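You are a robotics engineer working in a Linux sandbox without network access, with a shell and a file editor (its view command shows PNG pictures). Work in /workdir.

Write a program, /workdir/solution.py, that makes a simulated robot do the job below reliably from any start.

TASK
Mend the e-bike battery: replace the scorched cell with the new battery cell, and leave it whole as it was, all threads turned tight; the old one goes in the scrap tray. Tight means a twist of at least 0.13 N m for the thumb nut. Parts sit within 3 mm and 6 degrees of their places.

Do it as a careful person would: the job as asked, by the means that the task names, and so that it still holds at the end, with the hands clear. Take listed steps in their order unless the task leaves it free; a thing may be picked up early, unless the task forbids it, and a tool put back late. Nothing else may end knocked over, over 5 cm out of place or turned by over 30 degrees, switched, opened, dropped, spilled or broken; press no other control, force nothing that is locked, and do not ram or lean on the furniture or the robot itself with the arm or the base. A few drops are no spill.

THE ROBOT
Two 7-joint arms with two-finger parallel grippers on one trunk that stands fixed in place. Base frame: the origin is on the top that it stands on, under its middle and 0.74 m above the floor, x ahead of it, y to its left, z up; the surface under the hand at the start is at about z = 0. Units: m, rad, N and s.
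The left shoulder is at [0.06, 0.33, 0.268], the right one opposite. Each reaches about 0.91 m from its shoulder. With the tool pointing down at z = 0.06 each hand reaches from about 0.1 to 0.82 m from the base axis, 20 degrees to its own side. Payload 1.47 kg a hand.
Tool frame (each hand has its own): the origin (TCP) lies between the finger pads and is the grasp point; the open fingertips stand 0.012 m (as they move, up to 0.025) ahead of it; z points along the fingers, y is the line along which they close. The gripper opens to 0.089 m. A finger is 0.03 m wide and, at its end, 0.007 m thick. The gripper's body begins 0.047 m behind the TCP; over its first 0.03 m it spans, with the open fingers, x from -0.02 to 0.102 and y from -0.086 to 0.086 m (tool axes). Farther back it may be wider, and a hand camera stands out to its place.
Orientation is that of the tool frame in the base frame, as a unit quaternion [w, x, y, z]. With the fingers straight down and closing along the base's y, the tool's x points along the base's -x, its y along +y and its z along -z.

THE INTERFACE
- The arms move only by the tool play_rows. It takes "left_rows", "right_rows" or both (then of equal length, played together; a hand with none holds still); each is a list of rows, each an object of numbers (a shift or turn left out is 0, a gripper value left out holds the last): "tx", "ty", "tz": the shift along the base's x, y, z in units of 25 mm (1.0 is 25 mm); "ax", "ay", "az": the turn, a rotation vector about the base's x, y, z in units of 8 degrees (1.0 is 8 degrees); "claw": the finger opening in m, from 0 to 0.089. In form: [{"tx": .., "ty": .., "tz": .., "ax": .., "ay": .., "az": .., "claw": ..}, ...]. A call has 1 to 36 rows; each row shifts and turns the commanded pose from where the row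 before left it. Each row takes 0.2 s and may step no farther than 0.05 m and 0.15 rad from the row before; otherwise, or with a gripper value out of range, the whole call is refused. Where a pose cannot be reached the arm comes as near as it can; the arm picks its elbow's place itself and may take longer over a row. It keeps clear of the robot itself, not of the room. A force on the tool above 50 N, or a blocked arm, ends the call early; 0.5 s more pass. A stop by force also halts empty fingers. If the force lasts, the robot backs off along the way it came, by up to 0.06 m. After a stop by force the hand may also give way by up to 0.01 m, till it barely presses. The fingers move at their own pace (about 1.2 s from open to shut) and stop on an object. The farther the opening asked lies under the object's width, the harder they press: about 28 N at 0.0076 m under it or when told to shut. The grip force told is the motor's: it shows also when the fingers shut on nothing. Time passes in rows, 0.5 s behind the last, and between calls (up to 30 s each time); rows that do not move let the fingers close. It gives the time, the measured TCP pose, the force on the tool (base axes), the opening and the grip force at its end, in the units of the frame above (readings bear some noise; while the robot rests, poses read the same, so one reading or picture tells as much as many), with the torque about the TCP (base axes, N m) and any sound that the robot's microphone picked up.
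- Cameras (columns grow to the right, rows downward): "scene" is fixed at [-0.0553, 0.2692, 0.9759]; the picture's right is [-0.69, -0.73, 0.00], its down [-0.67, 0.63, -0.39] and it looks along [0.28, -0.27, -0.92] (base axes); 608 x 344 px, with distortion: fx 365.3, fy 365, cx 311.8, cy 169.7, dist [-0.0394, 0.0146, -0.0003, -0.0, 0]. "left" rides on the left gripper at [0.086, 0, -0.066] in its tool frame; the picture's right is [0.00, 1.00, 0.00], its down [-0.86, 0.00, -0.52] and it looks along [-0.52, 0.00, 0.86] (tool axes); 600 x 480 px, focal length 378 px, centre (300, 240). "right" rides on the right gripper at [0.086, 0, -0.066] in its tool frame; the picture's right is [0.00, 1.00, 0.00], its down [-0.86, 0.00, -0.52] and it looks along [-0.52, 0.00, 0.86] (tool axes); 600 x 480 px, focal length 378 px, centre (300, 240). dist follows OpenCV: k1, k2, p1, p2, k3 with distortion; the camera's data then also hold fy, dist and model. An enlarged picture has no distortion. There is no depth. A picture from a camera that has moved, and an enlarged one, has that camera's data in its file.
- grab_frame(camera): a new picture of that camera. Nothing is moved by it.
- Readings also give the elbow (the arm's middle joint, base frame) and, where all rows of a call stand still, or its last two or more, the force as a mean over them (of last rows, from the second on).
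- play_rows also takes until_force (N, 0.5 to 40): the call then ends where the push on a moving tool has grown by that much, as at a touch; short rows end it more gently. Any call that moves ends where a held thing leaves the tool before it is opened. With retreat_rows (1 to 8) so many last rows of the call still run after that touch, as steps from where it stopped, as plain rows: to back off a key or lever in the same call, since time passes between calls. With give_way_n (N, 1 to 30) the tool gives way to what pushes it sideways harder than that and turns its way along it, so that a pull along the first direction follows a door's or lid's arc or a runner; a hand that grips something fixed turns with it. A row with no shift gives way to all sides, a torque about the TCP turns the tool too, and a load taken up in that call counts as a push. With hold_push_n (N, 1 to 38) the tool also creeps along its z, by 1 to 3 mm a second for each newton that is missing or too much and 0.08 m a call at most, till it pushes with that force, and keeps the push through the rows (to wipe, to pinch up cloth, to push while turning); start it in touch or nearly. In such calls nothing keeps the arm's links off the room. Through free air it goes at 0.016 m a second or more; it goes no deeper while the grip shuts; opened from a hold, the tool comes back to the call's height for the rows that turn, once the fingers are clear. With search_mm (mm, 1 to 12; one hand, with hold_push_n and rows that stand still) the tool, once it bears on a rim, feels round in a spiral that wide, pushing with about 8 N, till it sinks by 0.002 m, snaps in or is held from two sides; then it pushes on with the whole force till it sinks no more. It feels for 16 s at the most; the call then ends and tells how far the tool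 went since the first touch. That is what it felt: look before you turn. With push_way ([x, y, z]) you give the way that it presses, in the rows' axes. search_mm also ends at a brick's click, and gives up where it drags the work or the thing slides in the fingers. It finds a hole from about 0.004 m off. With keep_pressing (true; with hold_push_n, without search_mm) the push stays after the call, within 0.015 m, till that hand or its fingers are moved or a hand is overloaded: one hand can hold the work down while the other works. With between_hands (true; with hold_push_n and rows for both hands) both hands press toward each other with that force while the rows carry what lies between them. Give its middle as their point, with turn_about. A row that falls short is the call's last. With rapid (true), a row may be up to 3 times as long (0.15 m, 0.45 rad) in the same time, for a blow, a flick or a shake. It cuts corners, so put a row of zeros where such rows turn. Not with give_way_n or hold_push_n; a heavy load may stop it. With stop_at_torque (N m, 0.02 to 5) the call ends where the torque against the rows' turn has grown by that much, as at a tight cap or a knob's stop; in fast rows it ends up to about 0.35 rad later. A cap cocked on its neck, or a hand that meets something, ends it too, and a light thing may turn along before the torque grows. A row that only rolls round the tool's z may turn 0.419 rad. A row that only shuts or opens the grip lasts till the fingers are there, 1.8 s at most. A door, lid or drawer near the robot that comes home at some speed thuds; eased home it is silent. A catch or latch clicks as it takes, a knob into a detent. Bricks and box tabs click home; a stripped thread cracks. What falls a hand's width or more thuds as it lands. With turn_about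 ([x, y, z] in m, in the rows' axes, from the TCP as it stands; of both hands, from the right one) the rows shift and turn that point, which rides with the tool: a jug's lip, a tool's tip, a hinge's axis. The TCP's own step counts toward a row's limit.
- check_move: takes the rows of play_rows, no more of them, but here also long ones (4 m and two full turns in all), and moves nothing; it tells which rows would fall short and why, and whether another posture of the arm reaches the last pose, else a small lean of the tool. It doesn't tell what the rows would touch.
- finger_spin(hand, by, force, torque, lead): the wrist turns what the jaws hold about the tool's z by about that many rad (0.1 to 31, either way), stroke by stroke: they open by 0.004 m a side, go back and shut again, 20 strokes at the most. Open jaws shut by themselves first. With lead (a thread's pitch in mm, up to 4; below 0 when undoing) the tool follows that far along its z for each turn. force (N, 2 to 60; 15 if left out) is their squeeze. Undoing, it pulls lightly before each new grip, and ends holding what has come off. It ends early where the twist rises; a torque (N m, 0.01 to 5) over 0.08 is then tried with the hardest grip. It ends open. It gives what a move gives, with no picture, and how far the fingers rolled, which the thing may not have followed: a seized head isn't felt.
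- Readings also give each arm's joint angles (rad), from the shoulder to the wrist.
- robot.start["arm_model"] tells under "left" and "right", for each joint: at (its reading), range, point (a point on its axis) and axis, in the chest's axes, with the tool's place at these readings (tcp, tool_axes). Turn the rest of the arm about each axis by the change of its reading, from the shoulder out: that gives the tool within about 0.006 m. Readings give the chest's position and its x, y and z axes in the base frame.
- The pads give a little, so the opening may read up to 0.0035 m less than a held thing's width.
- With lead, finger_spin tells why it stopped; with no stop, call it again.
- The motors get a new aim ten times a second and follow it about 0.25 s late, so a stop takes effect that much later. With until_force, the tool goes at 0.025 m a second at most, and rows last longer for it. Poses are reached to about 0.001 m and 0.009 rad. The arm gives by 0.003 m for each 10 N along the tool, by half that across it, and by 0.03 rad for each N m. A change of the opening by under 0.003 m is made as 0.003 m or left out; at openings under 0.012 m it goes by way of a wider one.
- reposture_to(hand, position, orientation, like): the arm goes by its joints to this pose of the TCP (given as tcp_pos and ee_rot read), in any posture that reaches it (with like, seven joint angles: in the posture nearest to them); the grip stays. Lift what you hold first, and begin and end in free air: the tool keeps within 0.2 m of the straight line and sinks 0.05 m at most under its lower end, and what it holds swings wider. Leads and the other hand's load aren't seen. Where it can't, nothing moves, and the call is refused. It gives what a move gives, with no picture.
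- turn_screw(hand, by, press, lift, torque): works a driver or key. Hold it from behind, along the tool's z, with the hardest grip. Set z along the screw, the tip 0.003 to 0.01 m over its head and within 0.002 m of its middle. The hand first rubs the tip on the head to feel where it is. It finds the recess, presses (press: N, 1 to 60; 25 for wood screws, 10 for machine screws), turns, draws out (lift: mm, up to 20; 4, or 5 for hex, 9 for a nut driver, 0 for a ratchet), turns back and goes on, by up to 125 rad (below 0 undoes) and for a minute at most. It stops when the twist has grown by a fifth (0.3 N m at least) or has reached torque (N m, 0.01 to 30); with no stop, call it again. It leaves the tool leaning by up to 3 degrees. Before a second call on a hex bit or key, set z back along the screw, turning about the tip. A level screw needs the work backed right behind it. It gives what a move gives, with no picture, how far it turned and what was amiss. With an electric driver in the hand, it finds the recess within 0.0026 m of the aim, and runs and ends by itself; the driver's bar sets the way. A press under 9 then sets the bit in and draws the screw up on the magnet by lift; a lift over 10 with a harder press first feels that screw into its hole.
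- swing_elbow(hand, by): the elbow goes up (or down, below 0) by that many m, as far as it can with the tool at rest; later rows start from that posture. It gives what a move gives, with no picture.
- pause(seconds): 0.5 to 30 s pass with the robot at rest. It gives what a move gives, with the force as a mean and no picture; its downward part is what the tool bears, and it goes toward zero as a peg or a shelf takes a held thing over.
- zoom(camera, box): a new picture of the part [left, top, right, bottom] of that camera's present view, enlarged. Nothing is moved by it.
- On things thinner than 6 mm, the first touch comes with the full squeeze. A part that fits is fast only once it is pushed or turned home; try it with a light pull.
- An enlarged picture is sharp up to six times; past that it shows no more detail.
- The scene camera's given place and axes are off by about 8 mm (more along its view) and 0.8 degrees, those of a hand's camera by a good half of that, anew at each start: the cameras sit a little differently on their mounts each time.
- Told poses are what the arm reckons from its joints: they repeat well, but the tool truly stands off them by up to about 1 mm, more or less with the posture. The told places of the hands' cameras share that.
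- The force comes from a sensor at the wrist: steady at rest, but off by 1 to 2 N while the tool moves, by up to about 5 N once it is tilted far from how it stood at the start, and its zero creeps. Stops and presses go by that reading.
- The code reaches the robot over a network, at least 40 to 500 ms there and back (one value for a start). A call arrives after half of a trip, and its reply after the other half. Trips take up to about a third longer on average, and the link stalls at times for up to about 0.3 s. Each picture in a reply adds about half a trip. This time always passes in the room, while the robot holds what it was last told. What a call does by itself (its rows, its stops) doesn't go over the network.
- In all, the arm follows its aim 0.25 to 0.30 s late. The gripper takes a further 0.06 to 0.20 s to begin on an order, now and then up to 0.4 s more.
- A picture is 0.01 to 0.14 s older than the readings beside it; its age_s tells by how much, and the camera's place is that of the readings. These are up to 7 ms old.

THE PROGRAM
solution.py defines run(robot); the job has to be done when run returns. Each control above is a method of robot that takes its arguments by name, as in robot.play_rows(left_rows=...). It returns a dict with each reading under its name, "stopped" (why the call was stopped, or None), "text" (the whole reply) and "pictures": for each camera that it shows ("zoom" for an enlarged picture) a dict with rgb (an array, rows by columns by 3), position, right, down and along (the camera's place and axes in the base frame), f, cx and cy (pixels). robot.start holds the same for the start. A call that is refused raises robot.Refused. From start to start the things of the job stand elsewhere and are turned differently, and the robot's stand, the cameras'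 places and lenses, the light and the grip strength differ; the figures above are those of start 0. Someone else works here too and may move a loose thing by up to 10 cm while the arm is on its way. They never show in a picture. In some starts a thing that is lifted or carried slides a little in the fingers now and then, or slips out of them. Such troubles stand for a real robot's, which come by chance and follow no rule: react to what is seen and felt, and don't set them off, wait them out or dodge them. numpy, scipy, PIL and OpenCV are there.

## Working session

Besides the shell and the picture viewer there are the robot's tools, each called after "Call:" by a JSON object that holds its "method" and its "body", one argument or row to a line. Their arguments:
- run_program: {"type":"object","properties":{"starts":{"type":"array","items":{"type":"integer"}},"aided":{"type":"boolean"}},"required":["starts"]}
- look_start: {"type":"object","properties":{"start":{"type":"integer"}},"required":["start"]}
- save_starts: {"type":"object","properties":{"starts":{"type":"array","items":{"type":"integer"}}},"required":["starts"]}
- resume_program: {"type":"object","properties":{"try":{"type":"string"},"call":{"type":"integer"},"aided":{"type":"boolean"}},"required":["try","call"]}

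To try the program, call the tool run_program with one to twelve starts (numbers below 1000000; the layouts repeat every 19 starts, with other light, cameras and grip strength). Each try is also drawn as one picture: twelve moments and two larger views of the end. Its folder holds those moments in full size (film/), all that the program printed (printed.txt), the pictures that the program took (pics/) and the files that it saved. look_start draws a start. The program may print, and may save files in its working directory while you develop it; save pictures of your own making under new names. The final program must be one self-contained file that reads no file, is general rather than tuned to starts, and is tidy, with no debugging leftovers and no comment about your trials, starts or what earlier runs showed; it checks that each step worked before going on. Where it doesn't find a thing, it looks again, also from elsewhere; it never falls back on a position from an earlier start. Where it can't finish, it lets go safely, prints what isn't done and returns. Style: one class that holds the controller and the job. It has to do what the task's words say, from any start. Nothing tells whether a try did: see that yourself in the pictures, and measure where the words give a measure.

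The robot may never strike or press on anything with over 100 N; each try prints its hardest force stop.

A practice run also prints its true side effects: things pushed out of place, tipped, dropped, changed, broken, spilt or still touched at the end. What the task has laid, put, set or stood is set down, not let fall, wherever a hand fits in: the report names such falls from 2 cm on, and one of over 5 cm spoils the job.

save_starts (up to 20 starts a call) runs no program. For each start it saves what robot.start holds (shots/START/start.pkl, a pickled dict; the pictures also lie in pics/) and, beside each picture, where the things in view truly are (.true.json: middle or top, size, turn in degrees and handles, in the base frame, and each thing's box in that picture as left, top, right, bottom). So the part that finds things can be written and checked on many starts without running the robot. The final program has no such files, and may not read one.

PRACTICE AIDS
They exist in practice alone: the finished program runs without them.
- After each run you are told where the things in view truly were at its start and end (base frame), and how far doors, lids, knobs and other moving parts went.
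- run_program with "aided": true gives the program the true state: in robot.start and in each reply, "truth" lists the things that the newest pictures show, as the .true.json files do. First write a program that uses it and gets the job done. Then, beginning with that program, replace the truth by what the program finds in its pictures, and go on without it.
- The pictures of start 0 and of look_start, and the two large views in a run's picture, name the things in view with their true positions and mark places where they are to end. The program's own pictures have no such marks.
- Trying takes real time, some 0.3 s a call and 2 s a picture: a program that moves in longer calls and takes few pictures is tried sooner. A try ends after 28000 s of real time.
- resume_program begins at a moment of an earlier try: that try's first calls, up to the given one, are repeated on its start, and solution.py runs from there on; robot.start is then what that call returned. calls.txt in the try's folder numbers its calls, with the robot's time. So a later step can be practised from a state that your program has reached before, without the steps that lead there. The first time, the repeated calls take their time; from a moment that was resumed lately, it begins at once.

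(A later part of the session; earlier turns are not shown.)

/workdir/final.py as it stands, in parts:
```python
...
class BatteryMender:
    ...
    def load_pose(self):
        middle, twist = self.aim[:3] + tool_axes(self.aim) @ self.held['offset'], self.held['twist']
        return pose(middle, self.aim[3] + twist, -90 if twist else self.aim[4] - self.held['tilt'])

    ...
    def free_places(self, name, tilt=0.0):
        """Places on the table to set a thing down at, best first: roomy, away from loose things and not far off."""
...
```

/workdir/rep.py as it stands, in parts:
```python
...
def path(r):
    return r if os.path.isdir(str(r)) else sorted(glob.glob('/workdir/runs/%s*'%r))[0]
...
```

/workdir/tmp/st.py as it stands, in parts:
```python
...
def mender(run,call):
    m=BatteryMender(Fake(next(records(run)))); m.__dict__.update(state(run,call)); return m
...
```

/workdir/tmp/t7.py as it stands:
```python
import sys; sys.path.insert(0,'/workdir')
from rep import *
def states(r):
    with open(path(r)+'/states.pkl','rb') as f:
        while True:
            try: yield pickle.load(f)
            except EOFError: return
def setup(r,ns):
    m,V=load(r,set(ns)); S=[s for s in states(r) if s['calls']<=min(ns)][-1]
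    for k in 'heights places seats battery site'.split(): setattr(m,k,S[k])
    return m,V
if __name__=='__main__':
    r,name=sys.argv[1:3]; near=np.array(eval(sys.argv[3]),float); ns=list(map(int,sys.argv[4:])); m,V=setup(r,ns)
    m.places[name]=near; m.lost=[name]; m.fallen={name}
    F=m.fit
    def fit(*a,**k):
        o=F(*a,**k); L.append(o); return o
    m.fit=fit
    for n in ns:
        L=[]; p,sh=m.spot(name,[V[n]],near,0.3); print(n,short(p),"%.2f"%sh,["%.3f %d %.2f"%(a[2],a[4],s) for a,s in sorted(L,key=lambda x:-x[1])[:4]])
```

```bash
cd /workdir; cat src/c_vision.py; cat sm.sh lg.sh; cat tmp/st.py | head -50; cat res.py
```

```text
    # ---- Seeing ----

    def snapshot(self, hand, picture):
        """A picture with the tool's pose, and with its colours told relative to those of the blue table."""
        told = Rotation.from_matrix(np.stack([picture[key] for key in ('right', 'down', 'along')], 1)).as_matrix()
        tool = told @ LENS_AXES.T
        light = np.log(cv2.GaussianBlur(picture['rgb'].astype(np.float32), (0, 0), 0.9) + 4)
        tone = np.dstack([light[..., 0] - light[..., 1], light[..., 2] - light[..., 1], light.mean(axis=2)])
        some = tone[::4, ::4].reshape(-1, 3)
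        some = some[some[:, 2] > 3.5]
        if hand not in self.table_tone:
            blueness = some[:, 1] - some[:, 0]
            self.table_tone[hand] = np.median(some[blueness > np.percentile(blueness, 95) - 0.1], axis=0)
        for _ in range(3):
            alike = np.linalg.norm(some[:, :2] - self.table_tone[hand][:2], axis=1) < 0.08
            if alike.mean() > 0.03:
                self.table_tone[hand] = np.median(some[alike], axis=0)
        return dict(hand=hand, rgb=picture['rgb'], tone=tone - self.table_tone[hand], tool=tool,
                    tcp=picture['position'] - tool @ LENS_PLACE[hand], width=self.reading[hand + '_grip_width'],
                    f=picture['f'], centre=np.array([picture['cx'], picture['cy']]) - 0.5)

    def lens(self, hand, error=None):
        """The camera's true place and axes in the tool frame."""
        error = self.lens_error[hand] if error is None else error
        return LENS_PLACE[hand] + LENS_AXES @ error[:3], LENS_AXES @ Rotation.from_rotvec(error[3:]).as_matrix()

    @staticmethod
    def finger_marks(dark):
        """For the largest dark patch in each half of a mask, its innermost column and its top row."""
        labels = ndimage.label(ndimage.binary_opening(dark, iterations=6))[0]
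        for side, half in zip((-1, 1), np.hsplit(labels[len(labels) // 2:], 2)):
            rows, columns = np.nonzero(labels == 1 + np.bincount(half.ravel(), minlength=2)[1:].argmax())
            end = np.sort(rows)[30]
            yield side * np.sort(side * columns[rows < end + 400])[30], end

    def calibrate(self, views):
        """Find how a camera sits on its mount from where the open fingertips show in its pictures."""
        hand, top = views[0]['hand'], 260
        grey = np.percentile([view['rgb'][top:].max(axis=2) for view in views], 70, axis=0).astype(np.float32)
        grey = cv2.resize(grey, None, fx=4, fy=4) / np.median(grey[:40])

        def misfit(error, marks):
            origin, lens_axes = self.lens(hand, error)
            view = dict(views[0], origin=origin, axes=lens_axes)
            shown = [np.diag(self.project(view, np.array([PAD_EDGE, FINGER_END]) * [1, side, 1])) for side in (-1, 1)]
            return np.r_[np.ravel(shown - marks) / 0.5, error[:3] / 0.003, error[3:] / 0.005]

        fits = []
        for darkness in (0.62, 0.55, 0.48, 0.41):
            marks = np.add(list(self.finger_marks(grey < darkness)), 0.5) / 4 + [-0.5, top - 0.5]
            fits.append(least_squares(misfit, np.zeros(6), x_scale=0.001, args=(marks,)))
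            if np.linalg.norm(fits[-1].fun[:4]) < 1:
                break
        self.lens_error[hand] = min(fits, key=lambda fit: np.linalg.norm(fit.fun[:4])).x

    def develop(self, view):
        """Give a snapshot the camera's true pose and the mask of what the fingers leave free, and map it."""
        origin, lens_axes = self.lens(view['hand'])
        view.update(origin=view['tcp'] + view['tool'] @ origin, axes=view['tool'] @ lens_axes, masks={})
        free = np.ones(view['rgb'].shape[:2], np.uint8)
        for spans in hand_boxes(view['width'] - 0.001)[0]:
            pixels = self.project(view, box(spans) @ view['tool'].T + view['tcp'])
            cv2.fillConvexPoly(free, cv2.convexHull(pixels.clip(-5000, 5000).astype(np.int32)), 0)
        view['free'] = free.astype(np.float32)
        self.carve(view)
        return view

    def grab(self):
        return self.snapshot(self.hand, self.call('grab_frame', camera=self.hand)['pictures'][self.hand])

    def look(self):
        """Take a picture with the hand in free air, which also tells finely where the hand stands."""
        view = self.develop(self.grab())
        self.follow(view)
        return view

    @staticmethod
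    def project(view, points):
        local = (points - view['origin']) @ view['axes']
        return local[..., :2] / np.maximum(local[..., 2:], 1e-4) * view['f'] + view['centre']

    @staticmethod
    def sample(image, pixels):
        return ndimage.map_coordinates(image, [pixels[..., 1], pixels[..., 0]], order=1)

    def mask(self, view, colour):
        """How surely each pixel has a colour, from 0 to 1. A plus joins colours."""
        if '+' in colour:
            return np.minimum(1, sum(self.mask(view, part) for part in colour.split('+')))
        if colour not in view['masks']:
            red, blue, light = np.moveaxis(view['tone'], -1, 0)
            off_table = ramp(np.hypot(red, blue), 0.09, 0.16)
            hue, depth = np.degrees(np.arctan2(blue + 0.17, red - 0.22)), np.hypot(blue + 0.17, red - 0.22)

            def tinted(middle, spread, least):
                return ramp(np.abs(wrap(hue - middle)), spread + 4, spread - 4) * ramp(depth, least - 0.1, least + 0.1)

            view['masks'][colour] = (view['free'] * {
                'table': lambda: (1 - off_table) * ramp(light, -1.5, -1.3),
                'grey': lambda: off_table * ramp(depth, 0.2, 0.14) * ramp(blue, -0.23, -0.2) * ramp(light, -1.7, -1.5),
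                'green': lambda: tinted(-165, 35, 0.4),
                'red': lambda: tinted(0, 25, 0.33),
                'orange': lambda: tinted(-46, 18, 0.4),
                'brass': lambda: np.maximum(tinted(-78, 24, 0.2), off_table * ramp(light, 0.45, 0.65)),
                'wood': lambda: tinted(-48, 20, 0.3) * ramp(light, -1.4, -1.2),
                'brown': lambda: tinted(-45, 35, 0.17) * ramp(light, 0.0, -0.2),
            }[colour]()).astype(np.float32)
        return view['masks'][colour]

    def carve(self, view, margin=3):
        """Lower the height map to the rays that meet bare table or flat wood, but for a margin of some pixels."""
        for colour, level, holes in (('table', 0, 1), ('wood', 0.03, 25)):
            bare = cv2.morphologyEx((self.mask(view, colour) > 0.5).astype(np.uint8), cv2.MORPH_OPEN, np.ones((3, 3)))
            _, labels, patches, _ = cv2.connectedComponentsWithStats(bare)
            bare = (bare * (patches[labels, cv2.CC_STAT_AREA] > 2500)).astype(np.float32)
            bare = cv2.erode(cv2.dilate(bare, np.ones((holes, holes))), np.ones((holes + 2 * margin,) * 2))
            for z in np.arange(level, CLUTTER_TOP, 0.01):
                higher = (self.heights > z + 0.005) & (self.heights < WALL)
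                pixels = self.project(view, np.c_[self.grid[higher], np.full(higher.sum(), z)])
                self.heights[higher] = np.where(self.sample(bare, pixels) > 0.9, z, self.heights[higher])

    def candidates(self, name, views, near, radius):
        """Places within a radius, at the height and tilt of near, where the views show a thing's colours."""
        thing, step = THINGS[name], 0.004
        points = block(np.maximum(np.subtract(thing['size'], 0.008), 0), step)
        colours = np.where(('cell' in name) & (points[:, 2] > thing['size'][2] / 2 - RED_END), 'red', thing['colour'])
        points = placed(points, pose((0, 0, near[2]), 0, near[4]))
        layers = np.linspace(points[:, 2].min(), points[:, 2].max(), 1 + 2 * (np.ptp(points[:, 2]) > 0.03))
        layer = np.abs(points[:, 2:] - layers).argmin(axis=1)
        rim = int(np.abs(points[:, :2]).max() / step) + 8
        count = int(radius / step) + rim
        grid = near[:2] + step * (np.moveaxis(np.indices((2 * count + 1,) * 2), 0, -1) - count)
        parts = []
        for index, colour in sorted(set(zip(layer, colours))):
            inside = points[(layer == index) & (colours == colour)]
            level = np.dstack([grid, np.full(grid.shape[:2], inside[:, 2].mean())])
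            hits, misses = (sum(self.sample(self.mask(view, shade), self.project(view, level)) for view in views)
                            for shade in (colour, 'table'))
            parts.append((inside, ((hits - 2 * misses) / (hits + 2 * misses + 0.3)).astype(np.float32)))
        yaws = [0] if thing['round'] and not near[4] else range(0, 360 if near[4] else 180, 4)
        scores = np.zeros((len(yaws), *grid.shape[:2]))
        for score, yaw in zip(scores, yaws):
            for inside, evidence in parts:
                body = np.zeros((2 * rim + 1,) * 2, np.float32)
                body[tuple((placed(inside, pose((0, 0, 0), yaw))[:, :2] / step + rim).round().astype(int).T)] = 1
                ring = cv2.dilate(body, np.ones((11, 11))) - cv2.dilate(body, np.ones((5, 5)))
                score += (cv2.filter2D(evidence, -1, body / body.sum())
                          - cv2.filter2D(np.maximum(evidence, 0), -1, 0.7 * ring / ring.sum())) / len(parts)
        best = np.where(np.linalg.norm(grid - near[:2], axis=2) <= radius, scores.max(axis=0), -1)
        for _ in range(5):
            peak = np.unravel_index(best.argmax(), best.shape)
            if best[peak] < 0.12:
                return
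            yaw = yaws[scores[:, peak[0], peak[1]].argmax()]
            yield pose((*grid[peak], near[2]), near[3] + wrap(yaw - near[3], 360 if near[4] else 180), near[4])
            best[np.linalg.norm(grid - grid[peak], axis=2) < max(0.03, thing['size'][0] / 3)] = -1

    @staticmethod
    def outlines(name):
        """The convex pieces that show a thing's pose: their corners, and 1 if its colour is inside, else -1."""
        size = THINGS[name]['size']
        if THINGS[name]['round']:
            turns = np.linspace(0, 2 * np.pi, 20, endpoint=False)
            ends = (0.6, 1) if 'nut' in name else (-1, 1)
            return [(np.array([[np.cos(a), np.sin(a), end] for a in turns for end in ends]) * size / 2, 1)]
        plates = [(block(PLATE_SIZE) + [x, 0, size[2] / 2], -1) for x in PLATES if name == 'bar']
        return [(block(size), 1)] + plates

    def edges(self, view, name, at, reach):
        """Points of a thing's outline in view, with the normals there and where along them the edge is seen."""
        on_red = 'cell' in name and self.in_tray(at)
        colour = THINGS[name]['colour'] + '+red' * ('cell' in name and not on_red)
        half = np.divide(THINGS[name]['size'], 2)
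        nearest = placed(np.clip((view['origin'] - at[:3]) @ axes(at), -half, half), at)
        towards = Rotation.align_vectors([nearest - view['origin']], [[0, 0, 1]])[0].as_matrix()
        found = []
        for corners, sign in self.outlines(name):
            flat = self.project(dict(view, axes=towards), placed(corners, at)).astype(np.float32)
            loop = corners[cv2.convexHull(flat, clockwise=False, returnPoints=False)[:, 0]]
            for start, end in zip(loop, np.roll(loop, -1, axis=0)):
                count = int(np.linalg.norm(end - start) / 0.002) + 1
                found += [(start + (end - start) * (k + 0.5) / count, (end - start) * sign) for k in range(count)]
        points, runs = np.moveaxis(np.array(found), 1, 0)
        pixels = self.project(view, placed(points, at))
        tangents = self.project(view, placed(points + 1e-3 * runs, at)) - pixels
        normals = tangents[:, ::-1] * [1, -1] / (np.linalg.norm(tangents, axis=1)[:, None] + 1e-12)
        probes = pixels[:, None] + normals[:, None] * np.arange(-reach, reach + 1)[:, None]
        shown = (self.sample(view['free'], probes).min(axis=1) > 0.99) & (points[:, 2] < (half[2] - RED_END if on_red else 1))
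        profile = self.sample(self.mask(view, colour), probes[shown])
        sharp = (profile[:, :2].max(axis=1) > 0.7) & (profile[:, -2:].min(axis=1) < 0.3)
        offsets = np.where(sharp, profile.sum(axis=1) - reach - 0.5, np.nan)
        return points[shown], normals[shown], pixels[shown] + normals[shown] * offsets[:, None]

    def fit(self, name, views, at, in_hand=False, aloft=False, with_ends=False):
        """Fit a thing's outline to the views. Gives its pose and the share of the outline that they bear out."""
        x, y, z, yaw, tilt = np.diag([1, 1, 1, 300, 300])
        ways = [pose(axes(at)[:, 0])] if in_hand else [x, y] + [yaw] * bool(at[4] or not THINGS[name]['round'])
        if in_hand or aloft:
            ways += [z, tilt]
        for reach in (12, 8, 5, 4):
            edges = [self.edges(view, name, at, reach) for view in views]

            def misfit(change):
                return np.concatenate([
                    ((self.project(view, placed(points, at + change @ ways)) - seen) * normals).sum(axis=1)
                    for view, (points, normals, seen) in zip(views, edges)])

            change = least_squares(lambda change: np.r_[np.nan_to_num(misfit(change)), change / 0.01],
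                                   np.zeros(len(ways)), loss='soft_l1', x_scale=0.001).x
            borne = np.abs(misfit(change)) < 2.5
            at = at + change @ ways
        shares = [borne.sum() / max(len(borne), 12)]
        if with_ends:
            ends = np.abs(np.concatenate([points[:, 0] for points, _, _ in edges])) > THINGS[name]['size'][0] / 2 - 1e-4
            shares.append(1.5 * borne[ends].sum() / max(ends.sum(), 6))
        return self.by_bore(views[-1], at) if 'nut' in name else at, min(shares)

    def likeliest(self, name, views, places):
        """Of some poses of a thing, the one whose outline the views bear out best."""
        def support(place):
            seen = np.concatenate([self.edges(view, name, place, 9)[2][:, 0] for view in views])
            return np.isfinite(seen).sum() - 5 * np.isnan(seen).sum()

        return max(places, key=support)

    def sag(self, view, at):
        """How far the top of the held cover lies under a pose, going by how wide it looks row by row."""
        _, width, height = THINGS['cover']['size']
        grey, depths = ndimage.median_filter(self.mask(view, 'grey')[:220], (1, 9)) > 0.5, []
        for row in range(0, 220, 5):
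            left, right = 300 - np.argmin(grey[row, 300::-1]), 300 + np.argmin(grey[row, 300:])
            if left < 280 and right > 320:
                ray = view['axes'] @ np.r_[[(left + right) / 2, row] - view['centre'], view['f']]
                depths.append(at[2] + height / 2 - view['origin'][2] - ray[2] * width / (right - left))
        return np.median(depths) if len(depths) > 10 else 0.0

    def bore_shift(self, view, at, way=(0, 0, -1), span=(-0.0045, 0.0065)):
        """How far along a way from a pose a nut lies, going by its dark bore. None if it does not lie flat."""
        shifts = np.arange(span[0] - 0.0065, span[1] + 0.0066, 0.00025)
        line = raised(at, NUT['size'][2] / 2)[:3] + np.outer(shifts, way)
        light = self.sample(view['tone'][..., 2], self.project(view, line))
        contrast = np.convolve(light, np.repeat([1, 0, -1.5, 0, 1], [12, 6, 17, 6, 12]) / 24, 'valid')
        return shifts[26 + contrast.argmax()] if contrast.max() > 0.9 else None

    def by_bore(self, view, at):
        """A nut's pose, put right by its bore: one that lies upside down seems nearer by its outline."""
        ray = at[:3] - view['origin']
        out = np.hypot(*ray[:2])
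        away = ray * [1, 1, 0] / out
        return shifted(at, away * (self.bore_shift(view, at, away, (0, min(0.01 * out / abs(ray[2]), 0.015))) or 0))

    def sunk(self, view, at):
        """How far along its axis a cell lies under a pose, going by where its red end begins. None if unseen."""
        spine, heights = axes(at)[:, 2], np.arange(-0.012, 0.05, 0.0005)
        side = np.cross(spine, np.cross(view['origin'] - at[:3], spine))
        if np.linalg.norm(side) < 0.4 * np.linalg.norm(view['origin'] - at[:3]):
            return None
        line = at[:3] + side / np.linalg.norm(side) * CELL['size'][0] / 2 + heights[:, None] * spine
        red = self.sample(self.mask(view, 'red'), self.project(view, line)) > 0.5
        starts = [k for k in range(8, len(red) - 12) if red[k:k + 12].all() and not red[k - 8:k].any()]
        return CELL['size'][2] / 2 - RED_END - heights[starts[0]] if starts else None

#!/bin/bash
# sm.sh NNN: troubles per try, repeats folded
for d in $(ls -d /workdir/runs/$1* | sort -V); do echo == $(basename $d) $(tail -1 $d/printed.txt | cut -c1-40); grep "^ *[0-9]* *[0-9.]* < .*RAISED\|INJECT\|Error\|crack\|force on the tool rose\|blocked" $d/log.txt | sed 's/  */ /g; s/ play .*!!/ !!/; s/ < [a-z_]* RAISED//; s/ out of the fingers//' | cut -d' ' -f2,4- | cut -c1-110 | awk '{k=$0; sub(/^[0-9]+ /,"",k); if(k==l){c++} else {if(l!="") printf "%s%s; ", p, (c>1?" x" c:""); p=$0; l=k; c=1}} END{if(l!="") print p (c>1?" x" c:"")}' | cut -c1-${2:-700}; done
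#!/bin/bash
# lg.sh run from to [width]: log without plain moves; runs of check lines are folded
f=$(ls -d /workdir/runs/$1 | head -1)/log.txt
awk -v n=${2:-34} -v m=${3:-99999} '($1>=n && $1<=m) || !($1 ~ /^[0-9]+$/)' $f | grep -v ' play .*J \[[-0-9.,]*\] $' | grep -v '> approach\|> work_with\|  repo \|TRUTH battery cell\|< fit \|comes_off = False\|> let_go\|> find\|< put = True\|< pick = True\|< seat =' | sed 's/  */ /g; s/\[ /[/g; s/ \]/]/g; s/ (right hand)//; s/the force on the tool changed by as much.*/touch/; s/the torque grew by.*/torque/; s/ hand would fall short: row [0-9, ]*(/ /' | awk '/check:/{c++; if(c==1) print; next} {if(c>1) print "   ..." c " checks"; c=0; print} END{if(c>1) print "   ..." c " checks"}' | cut -c1-${4:-200}
"""st.py run call: state at a call, map to tmp/a.png"""
import sys; sys.path.insert(0,'/workdir')
from rep import *
def state(run,call):
    st=None
    with open(path(run)+'/states.pkl','rb') as f:
        while True:
            try: s=pickle.load(f)
            except EOFError: break
            if s['calls']<=call: st=s
    return st
def mender(run,call):
    m=BatteryMender(Fake(next(records(run)))); m.__dict__.update(state(run,call)); return m
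if __name__=='__main__':
    ims=[]
    for a in sys.argv[1:]:
        r,c=a.split(':'); m=mender(r,int(c)); print(a,m.calls,{k:v.round(3).tolist() for k,v in m.places.items() if k not in FIXTURES})
        im=cv2.applyColorMap((np.clip(m.ground((),0)/0.3,0,1)**.5*255).astype(np.uint8),cv2.COLORMAP_JET)
        im[map_cells(m.aim[:2])]=255
        ims.append(cv2.resize(im[::-1,::-1],None,fx=2,fy=2,interpolation=cv2.INTER_NEAREST))
    mont(ims,2)
"""res.py RUN CALL [body.py]: solution that restores the state of a run after a call and goes on (or runs the body)"""
import sys,pickle,zlib,base64,os,importlib,glob
sys.path.insert(0,'/workdir')
run,call=sys.argv[1],int(sys.argv[2])
d=sorted(glob.glob('/workdir/runs/%s'%run))[0]
KEYS='heights places seats lost battery site lens_error table_tone hand aim aim_axes held'.split()
if os.path.exists(d+'/states.pkl'):
    st=None
    with open(d+'/states.pkl','rb') as f:
        while True:
            try: s=pickle.load(f)
            except EOFError: break
            if s['calls']<=call: st=s
    print('state at call',st['calls'],'step',st['step'])
    if st['calls']!=call: print('!!! resume at',st['calls'])
else:
    import rep,dev025
    m=dev025.Dev(rep.Replay(d,call),'/workdir/tmp/log.txt'); n=[0]; att=m.attempt
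    def attempt(step,tries=5):
        n[0]+=1; return att(step,tries)
    m.attempt=attempt
    try: m.run()
    except rep.Stop: pass
    st={k:getattr(m,k) for k in KEYS}; st.update(step=n[0]-1,calls=call); print('replayed to step',st['step'])
import numpy as np
def plain(v):
    if isinstance(v,np.ndarray): return ('A',v.dtype.str,v.shape,v.tobytes())
    if isinstance(v,np.generic): return v.item()
    if isinstance(v,dict): return {k:plain(x) for k,x in v.items()}
    if isinstance(v,list): return [plain(x) for x in v]
    return v
blob=base64.b64encode(zlib.compress(pickle.dumps(plain(st)))).decode()
body=open(sys.argv[3]).read() if sys.argv[3:] else 'm.run()\n'
open('/workdir/tmp/x.py','w').write('''
import base64, zlib
def unplain(v):
    if isinstance(v, tuple) and v[:1] == ('A',): return np.frombuffer(v[3], v[1]).reshape(v[2]).copy()
    if isinstance(v, dict): return {k: unplain(x) for k, x in v.items()}
    if isinstance(v, list): return [unplain(x) for x in v]
    return v
def run(robot):
    m = Dev(Recorder(robot, open('rec.pkl', 'wb')))
    st = unplain(pickle.loads(zlib.decompress(base64.b64decode(%r))))
    m.skip = st.pop('step'); m.__dict__.update(st); m.follow()
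    try:
%s
    except Exception:
        traceback.print_exc(file=m.log); print('CRASH', traceback.format_exc()[-300:])
    m.say('END'); m.log.flush()
'''%(blob,''.join('        '+l+'\n' for l in body.splitlines())))
os.system('cd /workdir && ./build.sh dev ../tmp/x.py')
```

```bash
cd /workdir; ./sm.sh 058 | cut -c1-260
```

```text
== 058_start295 The battery is mended.
229 INJECT bar 27 of 55; 231 the bar slipped
== 058_start302 The battery is mended.
173 the old cell slipped; 330 the first nut slipped; 446 INJECT first nut 4 of 27; 448 the first nut slipped x2; 516 INJECT first nut 4 of 19; 518 the first nut slipped
== 058_start303 The battery is mended.
== 058_start304 Stopped because there is no way to the b
125 INJECT second nut 4 of 12; 127 the second nut slipped; 209 the right arm fell short; 256 INJECT bar 6 of 10; 258 the bar slipped; 303 there is no way to the bar x3
== 058_start306 The battery is mended.
172 INJECT old cell 9 of 36; 174 the old cell slipped; 331 INJECT first nut 8 of 22; 333 the first nut slipped
== 058_start307 Stopped because the cover does not stay
88 INJECT first nut 17 of 22; 90 the first nut slipped; 314 INJECT first nut 15 of 18; 316 the first nut slipped; 414 INJECT first nut 2 of 15; 416 the first nut slipped; 487 INJECT cover 23 of 46; 489 the cover slipped
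== 058_start308 Stopped because the right arm fell short
136 INJECT second nut 4 of 21; 138 the second nut slipped; 159 INJECT bar 5 of 12; 161 the bar slipped; 191 there is no way to the bar; 209 the right arm fell short x3
== 058_start309 The battery is mended.
48 INJECT cover 2 of 17; 50 the cover slipped; 220 INJECT new cell 0 of 14; 222 the new cell slipped
== 058_start310 The battery is mended.
243 INJECT new cell 13 of 21; 245 the new cell slipped
== 058_start311 The battery is mended.
50 INJECT cover 4 of 25; 52 the cover slipped; 184 INJECT second nut 1 of 19; 186 the second nut slipped; 336 there is no way to the second nut; 382 INJECT second nut 11 of 20; 384 the second nut slipped; 400 INJECT second nut 10 of 17; 402 the second nut slip
== 058_start312 Stopped because there is no way to the b
240 INJECT bar 57 of 60; 243 the bar slipped; 335 there is no way to the bar x3
== 058_start313 Stopped because there is no room for the
294 INJECT new cell 1 of 33; 296 the new cell slipped; 344 INJECT new cell 12 of 18; 346 the new cell slipped; 365 there is no room for the new cell x6
```

```bash
cd /workdir; ./lg.sh 058_start307 484 700 220 | head -90; ./lg.sh 058_start313 290 372 220 | head -70
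```

```text
 484 924.7 > seat [[[0.2747 0.1309 0.201 -90.2271 -0.0098], [0.2747 0.1309 0.0836 -90.2271 -0.0098]]] 0.0045
 487 926.8 INJECT cover 23 of 46
 489 934.6 < approach RAISED the cover slipped out of the fingers
 489 934.6 < seat RAISED the cover slipped out of the fingers
 489 934.6 < put_on RAISED the cover slipped out of the fingers
 489 934.6 > recover
 492 937.0 TRUTH thumb nut [0.275, -0.007, 0.094] -12.0 0
 492 937.0 TRUTH battery cover [0.273, -0.063, 0.054] -1.0 35
 492 937.0 > recover
 495 945.4 < spot cover [<view 495>] [0.2742 -0.0986 0.1523 -19.2258 0.2068] 0.3 = [[0.1799 -0.067 0.0632 0.0495 -6.], 0.3486] (8.2s)
 497 959.2 < approach = [[0.27 -0.12 0.36 -135. 0.]] 
 498 959.2 < spot cover [<view 498>] [0.2742 -0.0986 0.1523 -19.2258 0.2068] 0.3 = [[0.2651 -0.0736 0.0527 -1.051 -4.265], 0.2121] (7.7s)
 500 969.7 < approach = [[0.22 0.02 0.36 -114.5672 0.]] 
 501 969.7 < spot cover [<view 498>, <view 501>] [0.2742 -0.0986 0.1523 -19.2258 0.2068] 0.3 = [[0.2728 -0.0513 0.046 -5.2099 0.], 0.2338] (12.0s)
 503 985.5 < approach = [[0.42 -0.15 0.36 -153.4349 45.]] 
 504 985.5 < spot cover [<view 501>, <view 504>] [0.2742 -0.0986 0.1523 -19.2258 0.2068] 0.3 = [[0.2752 -0.0505 0.046 -1.4848 0.], 0.3876] (10.5s)
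 506 999.4 < approach = [[0.42 -0.2 0.36 -160.1448 0.]] 
 507 999.4 < spot cover [<view 504>, <view 507>] [0.2742 -0.0986 0.1523 -19.2258 0.2068] 0.8 = [[0.2752 -0.0771 0.046 -1.6064 0.], 0.5603] (32.1s)
 509 1033.0 < approach = [[0.32 0.08 0.36 -122.3807 50.]] 
 510 1033.0 < spot cover [<view 507>, <view 510>] [0.2742 -0.0986 0.1523 -19.2258 0.2068] 0.8 = [[0.2721 -0.0764 0.046 -1.3138 0.], 0.4639] (33.2s)
 512 1065.7 < approach = [[0.4 0.05 0.36 -131.8202 25.]] 
 513 1065.7 < spot cover [<view 510>, <view 513>] [0.2742 -0.0986 0.1523 -19.2258 0.2068] 0.8 = [[0.2736 -0.0536 0.046 -2.4391 0.], 0.7669] (34.2s)
 513 1065.7 > put_on cover
 513 1065.7 > fetch cover 0
 513 1065.7 > pick cover ~ 0.089
 520 1104.8 < approach = [[0.2036 -0.0507 0.18 -182.4391 0.], [0.3135 -0.0554 0.18 -182.4391 0.], [0.3135 -0.0554 0.07 -182.4391 0.], [0.3135 -0.0554 0.092 -182.4391 0.], [0.3135 -0.0554 0.102 -182.4391 0.]] 
 521 1104.8 < spot cover [<view 521>] [0.2736 -0.0536 0.046 -2.4391 0.] 0.14 = [[0.2471 -0.0733 0.046 -16.9644 0.], 0.1404] (1.4s)
 523 1109.6 < approach = [[0.27 -0.12 0.36 -135. 0.]] 
 524 1109.6 < spot cover [<view 524>] [0.2736 -0.0536 0.046 -2.4391 0.] 0.3 = [[0.2692 -0.0406 0.046 -0.6597 0.], 0.342] (7.6s)
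 526 1120.0 < approach = [[0.22 0.02 0.36 -114.5672 0.]] 
 527 1120.0 < spot cover [<view 524>, <view 527>] [0.2736 -0.0536 0.046 -2.4391 0.] 0.3 = [[0.2708 -0.0498 0.046 -1.4579 0.], 0.278] (10.6s)
 529 1134.2 < approach = [[0.32 0.08 0.36 -122.3807 50.]] 
 530 1134.2 < spot cover [<view 527>, <view 530>] [0.2736 -0.0536 0.046 -2.4391 0.] 0.3 = [[0.2762 0.0854 0.06 -90.1381 0.], 0.4172] (11.7s)
 532 1148.6 < approach = [[0.4 0.05 0.36 -131.8202 25.]] 
 533 1148.6 < spot cover [<view 530>, <view 533>] [0.2736 -0.0536 0.046 -2.4391 0.] 0.8 = [[0.2743 -0.0536 0.046 -1.9437 0.], 0.6767] (35.6s)
 535 1182.3 < approach = [[0.2043 -0.0512 0.18 -181.9437 0.], [0.3143 -0.055 0.18 -181.9437 0.], [0.3143 -0.055 0.07 -181.9437 0.], [0.3143 -0.055 0.092 -181.9437 0.], [0.3143 -0.055 0.102 -181.9437 0.]] 
 540 1187.2 < approach = [[0.2043 -0.0512 0.18 -181.9437 0.], [0.3143 -0.055 0.18 -181.9437 0.], [0.3143 -0.055 0.07 -181.9437 0.], [0.3143 -0.055 0.092 -181.9437 0.], [0.3143 -0.055 0.102 -181.9437 0.]] 
 541 1187.2 < spot cover [<view 541>] [0.2743 -0.0536 0.046 -1.9437 0.] 0.14 = [[0.2466 -0.0755 0.046 -17.8222 0.], 0.1264] (1.5s)
 543 1192.1 < approach = [[0.27 -0.12 0.36 -135. 0.]] 
 544 1192.1 < spot cover [<view 544>] [0.2743 -0.0536 0.046 -1.9437 0.] 0.3 = [[0.271 -0.0408 0.046 -0.7334 0.], 0.3491] (7.8s)
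 546 1203.4 < approach = [[0.22 0.02 0.36 -114.5672 0.]] 
 547 1203.4 < spot cover [<view 544>, <view 547>] [0.2743 -0.0536 0.046 -1.9437 0.] 0.3 = [[0.2707 -0.0503 0.046 -1.4365 0.], 0.2758] (11.1s)
 549 1218.1 < approach = [[0.32 0.08 0.36 -122.3807 50.]] 
 550 1218.1 < spot cover [<view 547>, <view 550>] [0.2743 -0.0536 0.046 -1.9437 0.] 0.3 = [[0.2713 -0.0517 0.046 -2.6354 0.], 0.3931] (10.5s)
 552 1231.4 < approach = [[0.4 0.05 0.36 -131.8202 25.]] 
 553 1231.4 < spot cover [<view 550>, <view 553>] [0.2743 -0.0536 0.046 -1.9437 0.] 0.8 = [[0.2741 -0.0535 0.046 -1.9836 0.], 0.6695] (35.0s)
 555 1265.0 < approach = [[0.2041 -0.051 0.18 -181.9836 0.], [0.314 -0.0548 0.18 -181.9836 0.], [0.314 -0.0548 0.07 -181.9836 0.], [0.314 -0.0548 0.092 -181.9836 0.], [0.314 -0.0548 0.102 -181.9836 0.]] 
 560 1270.0 < approach = [[0.2041 -0.051 0.18 -181.9836 0.], [0.314 -0.0548 0.18 -181.9836 0.], [0.314 -0.0548 0.07 -181.9836 0.], [0.314 -0.0548 0.092 -181.9836 0.], [0.314 -0.0548 0.102 -181.9836 0.]] 
 561 1270.0 < spot cover [<view 561>] [0.2741 -0.0535 0.046 -1.9836 0.] 0.14 = [[0.2469 -0.0716 0.046 -15.9672 0.], 0.1261] (1.4s)
 563 1275.6 < approach = [[0.27 -0.12 0.36 -135. 0.]] 
 564 1275.6 < spot cover [<view 564>] [0.2741 -0.0535 0.046 -1.9836 0.] 0.3 = [[0.2854 -0.0441 0.07 -0.5597 0.], 0.2579] (7.8s)
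 566 1286.2 < approach = [[0.22 0.02 0.36 -114.5672 0.]] 
 567 1286.2 < spot cover [<view 564>, <view 567>] [0.2741 -0.0535 0.046 -1.9836 0.] 0.3 = [[0.2704 -0.0501 0.046 -1.4626 0.], 0.274] (10.5s)
 569 1300.2 < approach = [[0.32 0.08 0.36 -122.3807 50.]] 
 570 1300.2 < spot cover [<view 567>, <view 570>] [0.2741 -0.0535 0.046 -1.9836 0.] 0.3 = [[0.2763 0.0848 0.06 -90.0774 0.], 0.3801] (11.4s)
 572 1314.4 < approach = [[0.4 0.05 0.36 -131.8202 25.]] 
 573 1314.4 < spot cover [<view 570>, <view 573>] [0.2741 -0.0535 0.046 -1.9836 0.] 0.8 = [[0.2743 -0.0536 0.046 -1.8315 0.], 0.6624] (34.1s)
 573 1314.4 < pick RAISED the cover does not stay in sight
 573 1314.4 < fetch RAISED the cover does not stay in sight
 573 1314.4 < put_on RAISED the cover does not stay in sight
 573 1314.4 > recover
 576 1348.5 > put_on cover
 576 1348.5 > fetch cover 0
 576 1348.5 > pick cover ~ 0.089
 583 1356.3 < approach = [[0.2043 -0.0514 0.18 -181.8315 0.], [0.3142 -0.0549 0.18 -181.8315 0.], [0.3142 -0.0549 0.07 -181.8315 0.], [0.3142 -0.0549 0.092 -181.8315 0.], [0.3142 -0.0549 0.102 -181.8315 0.]] 
 584 1356.3 < spot cover [<view 584>] [0.2743 -0.0536 0.046 -1.8315 0.] 0.14 = [[0.2466 -0.0726 0.046 -16.6976 0.], 0.1391] (1.4s)
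 586 1361.0 < approach = [[0.27 -0.12 0.36 -135. 0.]] 
 587 1361.0 < spot cover [<view 587>] [0.2743 -0.0536 0.046 -1.8315 0.] 0.3 = [[0.2706 -0.0406 0.046 -0.561 0.], 0.342] (7.1s)
 589 1370.9 < approach = [[0.22 0.02 0.36 -114.5672 0.]] 
 590 1370.9 < spot cover [<view 587>, <view 590>] [0.2743 -0.0536 0.046 -1.8315 0.] 0.3 = [[0.2704 -0.0499 0.046 -1.5528 0.], 0.2768] (10.2s)
 592 1384.7 < approach = [[0.32 0.08 0.36 -122.3807 50.]] 
 593 1384.7 < spot cover [<view 590>, <view 593>] [0.2743 -0.0536 0.046 -1.8315 0.] 0.3 = [[0.2711 -0.0513 0.046 -2.7804 0.], 0.3937] (10.4s)
 595 1397.9 < approach = [[0.4 0.05 0.36 -131.8202 25.]] 
 596 1397.9 < spot cover [<view 593>, <view 596>] [0.2743 -0.0536 0.046 -1.8315 0.] 0.8 = [[0.2742 -0.0533 0.046 -2.0394 0.], 0.6624] (33.2s)
 598 1431.5 < approach = [[0.2042 -0.0508 0.18 -182.0394 0.], [0.3141 -0.0547 0.18 -182.0394 0.], [0.3141 -0.0547 0.07 -182.0394 0.], [0.3141 -0.0547 0.092 -182.0394 0.], [0.3141 -0.0547 0.102 -182.0394 0.]] 
 603 1437.2 < approach = [[0.2042 -0.0508 0.18 -182.0394 0.], [0.3141 -0.0547 0.18 -182.0394 0.], [0.3141 -0.0547 0.07 -182.0394 0.], [0.3141 -0.0547 0.092 -182.0394 0.], [0.3141 -0.0547 0.102 -182.0394 0.]] 
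 604 1437.2 < spot cover [<view 604>] [0.2742 -0.0533 0.046 -2.0394 0.] 0.14 = [[0.2466 -0.0731 0.046 -17.243 0.], 0.1261] (1.4s)
 606 1441.9 < approach = [[0.27 -0.12 0.36 -135. 0.]] 
 607 1441.9 < spot cover [<view 607>] [0.2742 -0.0533 0.046 -2.0394 0.] 0.3 = [[0.2697 -0.044 0.046 -2.5105 0.], 0.2881] (7.3s)
 609 1452.1 < approach = [[0.22 0.02 0.36 -114.5672 0.]] 
 610 1452.1 < spot cover [<view 607>, <view 610>] [0.2742 -0.0533 0.046 -2.0394 0.] 0.3 = [[0.2706 -0.0502 0.046 -1.5045 0.], 0.2762] (10.3s)
 612 1466.0 < approach = [[0.32 0.08 0.36 -122.3807 50.]] 
 613 1466.0 < spot cover [<view 610>, <view 613>] [0.2742 -0.0533 0.046 -2.0394 0.] 0.3 = [[0.2763 0.085 0.06 -90.2337 0.], 0.4227] (10.7s)
 615 1479.5 < approach = [[0.4 0.05 0.36 -131.8202 25.]] 
 616 1479.5 < spot cover [<view 613>, <view 616>] [0.2742 -0.0533 0.046 -2.0394 0.] 0.8 = [[0.2743 -0.0537 0.046 -1.8893 0.], 0.6681] (33.5s)
 618 1513.0 < approach = [[0.2043 -0.0514 0.18 -181.8893 0.], [0.3143 -0.0551 0.18 -181.8893 0.], [0.3143 -0.0551 0.07 -181.8893 0.], [0.3143 -0.0551 0.092 -181.8893 0.], [0.3143 -0.0551 0.102 -181.8893 0.]] 
 623 1518.6 < approach = [[0.2043 -0.0514 0.18 -181.8893 0.], [0.3143 -0.0551 0.18 -181.8893 0.], [0.3143 -0.0551 0.07 -181.8893 0.], [0.3143 -0.0551 0.092 -181.8893 0.], [0.3143 -0.0551 0.102 -181.8893 0.]] 
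 624 1518.6 < spot cover [<view 624>] [0.2743 -0.0537 0.046 -1.8893 0.] 0.14 = [[0.2469 -0.0734 0.046 -17.1484 0.], 0.1354] (1.2s)
 626 1523.2 < approach = [[0.27 -0.12 0.36 -135. 0.]] 
 627 1523.2 < spot cover [<view 627>] [0.2743 -0.0537 0.046 -1.8893 0.] 0.3 = [[0.2703 -0.0403 0.046 -0.4388 0.], 0.3463] (6.4s)
 291 490.9 > put_aside
 291 490.9 > put ~
 294 492.0 INJECT new cell 1 of 33
 296 496.4 < approach RAISED the new cell slipped out of the fingers
 296 496.4 < put RAISED the new cell slipped out of the fingers
 296 496.4 < put_aside RAISED the new cell slipped out of the fingers
 296 496.4 < fit_new_cell RAISED the new cell slipped out of the fingers
 296 496.4 > recover
 299 499.0 TRUTH contact rail [0.171, 0.088, 0.005] -75.0 0
 299 499.0 < spot new cell [<view 299>] [0.171 0.2904 0.0782 -200.4378 -0.165] 0.3 = [[0.1287 0.2756 0.0105 -317.2397 -90.], 0.75] (4.5s)
 299 499.0 > fit_new_cell
 299 499.0 > fetch new cell 0
 299 499.0 > pick new cell ~ 0.032
 302 506.2 < pick = False 
 302 506.2 > pick new cell ~ 0.032
 305 508.3 < pick = False 
 305 508.3 > pick new cell ~ 0.089
 310 514.1 < approach = [[0.1516 0.2509 0.1037 -227.2397 -15.], [0.1446 0.2585 0.0651 -227.2397 -15.], [0.1375 0.2661 0.0264 -227.2397 -15.], [0.1375 0.2661 0.0344 -227.2397 -15.], [0.1463 0.2566 0.0827 -227.2397 -15.]] 
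 311 514.1 < spot new cell [<view 311>] [0.1287 0.2756 0.0105 -317.2397 -90.] 0.14 = [[0.1271 0.2749 0.0105 -316.8163 -90.], 0.7778] (0.6s)
 319 524.4 > put_aside
 319 524.4 > put ~
 324 532.4 < approach = [[0.1292 0.0392 0.0634 -134.9645 -15.], [0.1292 0.0392 0.0264 -134.9645 -15.], [0.1438 0.0538 0.1037 -134.9645 -15.], [0.1292 0.0392 0.0264 -134.9645 -15.]] (1.1s)
 325 535.4 play 14 {'until_force': 3.0} aim [0.1292 0.0392 0.0084 -134.9645 -15.] at [0.1296, 0.0391, 0.0293] w 0.07 g 27.7 F [0.0, -0.1, 0.7] J [0.9,0.2,0.4,2.4,0.1,0.8,0.5] !! stopped in row 12: touch
 325 535.4 < touch_down [0.1292 0.0392 0.0264 -134.9645 -15.] = 0.002863 
 328 537.9 < spot new cell [<view 328>] [0.1205 0.03 0.0133 -224.7945 -90.] 0.14 = [[0.1177 0.027 0.0105 -223.1755 -90.], 0.9537] 
 328 537.9 > fetch new cell 0
 328 537.9 > pick new cell ~ 0.032
 331 546.1 < approach = [[0.1735 -0.0254 0.0899 -43.1755 45.], [0.1529 -0.006 0.0616 -43.1755 45.], [0.1323 0.0133 0.0333 -43.1755 45.], [0.1323 0.0133 0.0413 -43.1755 45.], [0.1581 -0.0109 0.0766 -43.1755 45.]] 
 332 546.1 < spot new cell [<view 332>] [0.1177 0.027 0.0105 -223.1755 -90.] 0.14 = [[0.1149 0.026 0.0105 -223.2762 -90.], 0.9018] (0.6s)
 340 555.9 > put_aside
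 340 555.9 > put ~
 344 559.7 INJECT new cell 12 of 18
 346 565.0 < approach RAISED the new cell slipped out of the fingers
 346 565.0 < put RAISED the new cell slipped out of the fingers
 346 565.0 < put_aside RAISED the new cell slipped out of the fingers
 346 565.0 < fit_new_cell RAISED the new cell slipped out of the fingers
 346 565.0 > recover
 349 567.6 TRUTH contact rail [0.171, 0.089, 0.005] -75.0 0
 349 567.6 TRUTH thumb nut [0.61, -0.32, 0.007] 125.0 0
 349 567.6 < spot new cell [<view 349>] [0.2212 -0.0764 0.0964 -55.7919 12.4126] 0.3 = [[0.2392 -0.1296 0.0105 106.8183 -90.], 0.8125] (4.6s)
 349 567.6 > fit_new_cell
 349 567.6 > fetch new cell 0
 349 567.6 > pick new cell ~ 0.032
 350 573.9 < pick = False 
 350 573.9 > pick new cell ~ 0.032
 356 585.5 < approach = [[0.2274 -0.0907 0.1103 -253.1817 15.], [0.2304 -0.1006 0.0717 -253.1817 15.], [0.2334 -0.1105 0.033 -253.1817 15.], [0.2334 -0.1105 0.041 -253.1817 15.], [0.2296 -0.0981 0.0893 -253.1817 15.]] 
 357 585.5 < spot new cell [<view 357>] [0.2392 -0.1296 0.0105 106.8183 -90.] 0.14 = [[0.241 -0.133 0.0105 107.6649 -90.], 0.9911] 
 365 595.0 > put_aside
 365 595.0 > put ~
 365 595.0 < put = False (1.0s)
 365 595.0 < put_aside RAISED there is no room for the new cell
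 365 595.0 < fit_new_cell RAISED there is no room for the new cell
 365 595.0 > recover
 365 595.0 > put_aside
 365 595.0 > put ~
 365 595.0 < put = False (0.9s)
 365 595.0 < put_aside RAISED there is no room for the new cell
 365 595.0 < recover RAISED there is no room for the new cell
 365 595.0 > recover
 365 595.0 > put_aside
 365 595.0 > put ~
 365 595.0 < put = False (0.9s)
 365 595.0 < put_aside RAISED there is no room for the new cell
 365 595.0 < recover RAISED there is no room for the new cell
 365 595.0 > recover
 365 595.0 > put_aside
 365 595.0 > put ~
 365 595.0 < put = False (1.0s)
 365 595.0 < put_aside RAISED there is no room for the new cell
 365 595.0 < recover RAISED there is no room for the new cell
```

```bash
cd /workdir; python tmp/st.py 058_start313:365; cat > tmp/f1.py <<'E'
import sys; sys.path.insert(0,'/workdir'); sys.path.insert(0,'/workdir/tmp')
from st import *
m=mender('058_start313',365)
print(m.held, m.aim, m.load_pose())
E
python tmp/f1.py; cat tmp/m2.py; sed -n 1,80p mock.py
```

```text
058_start313:365 365 {'tray': [0.143, -0.109, 0.013, -58.286, 0.0], 'cover': [0.37, -0.257, 0.046, -60.757, 0.0], 'first nut': [0.611, -0.319, 0.006, -180.0, 0.0], 'second nut': [0.521, -0.301, 0.006, -180.0, 0.0], 'bar': [0.17, 0.094, 0.004, -75.484, 0.0], 'old cell': [0.143, -0.109, 0.04, -180.0, 0.0]}
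{'name': 'new cell', 'offset': array([0.0135, 0.    , 0.0269]), 'twist': 0, 'tilt': np.float64(105.0), 'opening': 0.032, 'width': 0.0208, 'on_rim': False} [   0.2314   -0.1015    0.0893 -252.3351   15.    ] [   0.2375   -0.1205    0.0668 -252.3351  -90.    ]
"""m2.py run:call[:name=x,y,z,yaw,tilt] ...: go on with the mock from a recorded state"""
import sys; sys.path.insert(0,'/workdir'); sys.path.insert(0,'/workdir/tmp')
from mock import *
from t7 import states
for a in sys.argv[1:]:
    r,n,*more=a.split(':'); s=[s for s in states(r) if s['calls']<=int(n)][-1]; step=s.pop('step'); s.pop('calls')
    s['posts']={h:np.array(next(records(r))['arm_model'][h]['point'][0][:2]) for h in LENS_PLACE}
    m=Mock(s,True); m.lost=[]; k=[0]
    for e in more: name,v=e.split('='); m.places[name]=np.array(eval(v),float)
    if m.held: m.w=m.held['width']; m.held.setdefault('on_rim',False)
    def attempt(f,tries=1):
        k[0]+=1
        if k[0]==step+1:
            try:
                if m.held: m.put_aside()
                f()
            except RuntimeError as e: print('   FAILED',e)
    m.attempt=attempt; t=time.time(); print('==',a); m.run(); print('%.0fs'%(time.time()-t))
"""planner-only stand-in: perfect sight and touch, recorded maps"""
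import sys; sys.path.insert(0,'/workdir')
from rep import *
import copy
def state(run):
    f='/workdir/tmp/state_%s.pkl'%os.path.basename(path(run))
    if not os.path.exists(f):
        m=Dev(Replay(run),'/workdir/tmp/log.txt'); m.survey()
        pickle.dump({k:getattr(m,k) for k in('heights','places','battery','posts','aim','aim_axes','hand')},open(f,'wb'))
    return pickle.load(open(f,'rb'))
class Mock(BatteryMender):
    def __init__(s,st,verbose=False):
        class R: start={'arm_model':{h:{'point':[st['posts'][h]]} for h in LENS_PLACE}}
        super().__init__(R); s.__dict__.update(copy.deepcopy(st)); s.w=.089; s.reading={'text':'snap'}; s.v=verbose; s.trail=[]; s.events=[]
    def sensed(s,what): return np.array({'grip_width':s.w,'joint angles':np.zeros(7),'tcp_pos':s.aim[:3],'force':np.zeros(3)}[what])
    def move(s,*path,**k):
        for g in path:
            if isinstance(g,np.ndarray): s.aim,s.aim_axes=g.copy(),tool_axes(g); s.trail.append((g,s.held and s.held['name']))
            elif g is not None: s.w=g or 0.02
        return not k.get('stop_at_torque')
    def follow(s,view=None): pass
    def look(s): return None
    def reachable(s,path): return all(abs(t[3]-s.radial_yaw(t))<172 for t in path) and all(np.hypot(*(backed(t,WRIST)[:2]-s.posts[s.hand]))>.215 and min(np.hypot(*(backed(t,d)[:2]-p)) for d in(.1,.2,.27) for p in([0,0],*s.posts.values()))>.115 and min(apart(t,p) for p in s.posts.values())>.104 for t in path)
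    def reposture(s,tool,joints): s.aim=tool; s.aim_axes=tool_axes(s.aim); return True
    def ease_elbow(s,path): return False
    def work_with(s,hand):
        if hand!=s.hand: s.stand_ready(); s.hand=hand; s.reposture(pose((*(s.posts[hand]+[.32,0]),.38),-180),0)
    def find(s,name):
        p=s.places[name]
        if p[4]>45: s.places[name]=pose(p,p[3]+180,-90)
    def fit(s,name,views,at,**k): return at,1
    def spot(s,name,views,near,radius): return near,1
    def measure_load(s): pass
    def bore_shift(s,v,p): return 0
    def squeeze(s,name):
        s.w=THINGS[name]['size'][1]; return False
    def touch_down(s,goal,force=3): s.move(raised(goal,.004*('nut' in s.held['name'] and goal[2]>.1))); return 0
    def comes_off(s): return True
    def press_home(s): pass
    def inspect_row(s):
        s.work_with('right')
        views=[s.on_axis(0,0.19)+pose(side*out*axes(s.battery)[:,1],-90*side) for out in(.05,.01) for side in(1,-1)]
        s.must(s.approach([v] for v in views),'no view'); e=np.eye(10)[4]
        return None,lambda c,a,b: {'green':1-e,'brown':e,'red':e}[c]
    def hold(s,name,opening,*a):
        super().hold(name,opening,*a); s.events.append(('take',name,s.hand[0],s.aim.round(3).tolist()))
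        if s.v: print(*s.events[-1])
    def let_go(s):
        s.events.append(('put',s.held['name'],s.aim.round(3).tolist()))
        if s.v: print('   ',*s.events[-1])
        super().let_go()
    def attempt(s,step,tries=1):
        try: step()
        except RuntimeError as e: return e
RUNS={}
for d in sorted(glob.glob('/workdir/runs/02[3-9]_start*')+glob.glob('/workdir/runs/0[3-9]?_start*')):
    if os.path.exists(d+'/rec.pkl') or os.path.exists('/workdir/tmp/state_%s.pkl'%os.path.basename(d)): RUNS.setdefault(int(d.split('start')[1])%19,d)
if __name__=='__main__':
    for k in (map(int,sys.argv[2:]) if sys.argv[2:] else sorted(RUNS)):
        m=Mock(state(RUNS[k]),sys.argv[1]=='v'); t=time.time(); m.survey=lambda:None; print('layout',k,end=' ')
        m.run(); print('   ',[e[2:] for e in m.events if e[:2]==('take','new cell')],'%.0fs'%(time.time()-t))
```

View /workdir/tmp/a.png

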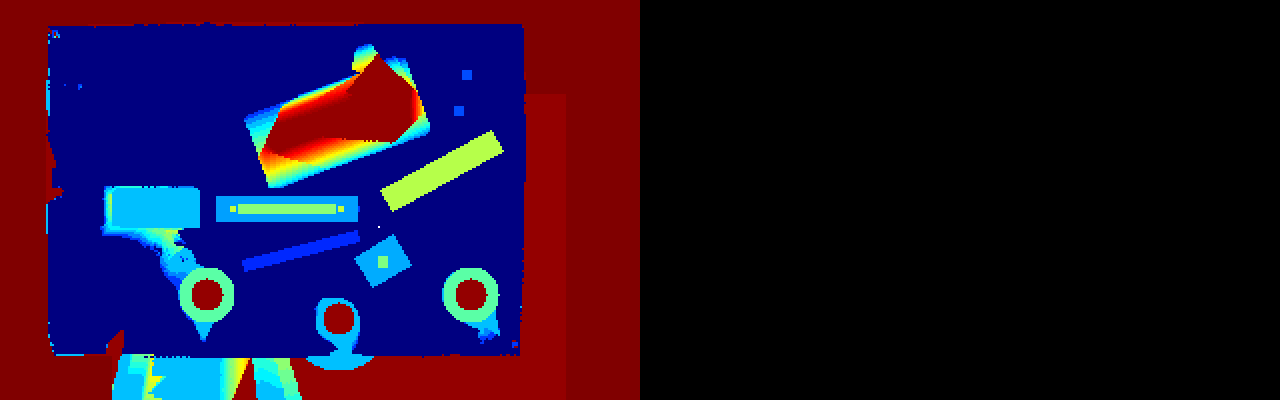

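```bash
cd /workdir; cat > tmp/f1.py <<'E'
import sys; sys.path.insert(0,'/workdir'); sys.path.insert(0,'/workdir/tmp')
from st import *
import collections
m=mender('058_start313',365)
print(m.hand)
m.reachable=lambda p: True
oc=m.clear; cnt=collections.Counter()
def clear(path,hull,ground):
    r=oc(path,hull,ground); cnt[(len(path),r)]+=1; return r
m.clear=clear
for p in itertools.islice(m.free_places('new cell',-90),10): print(p.round(3))
print(cnt)
E
python tmp/f1.py
```

```text
right
Counter({(1, False): 1260, (1, True): 219, (2, False): 206})
```

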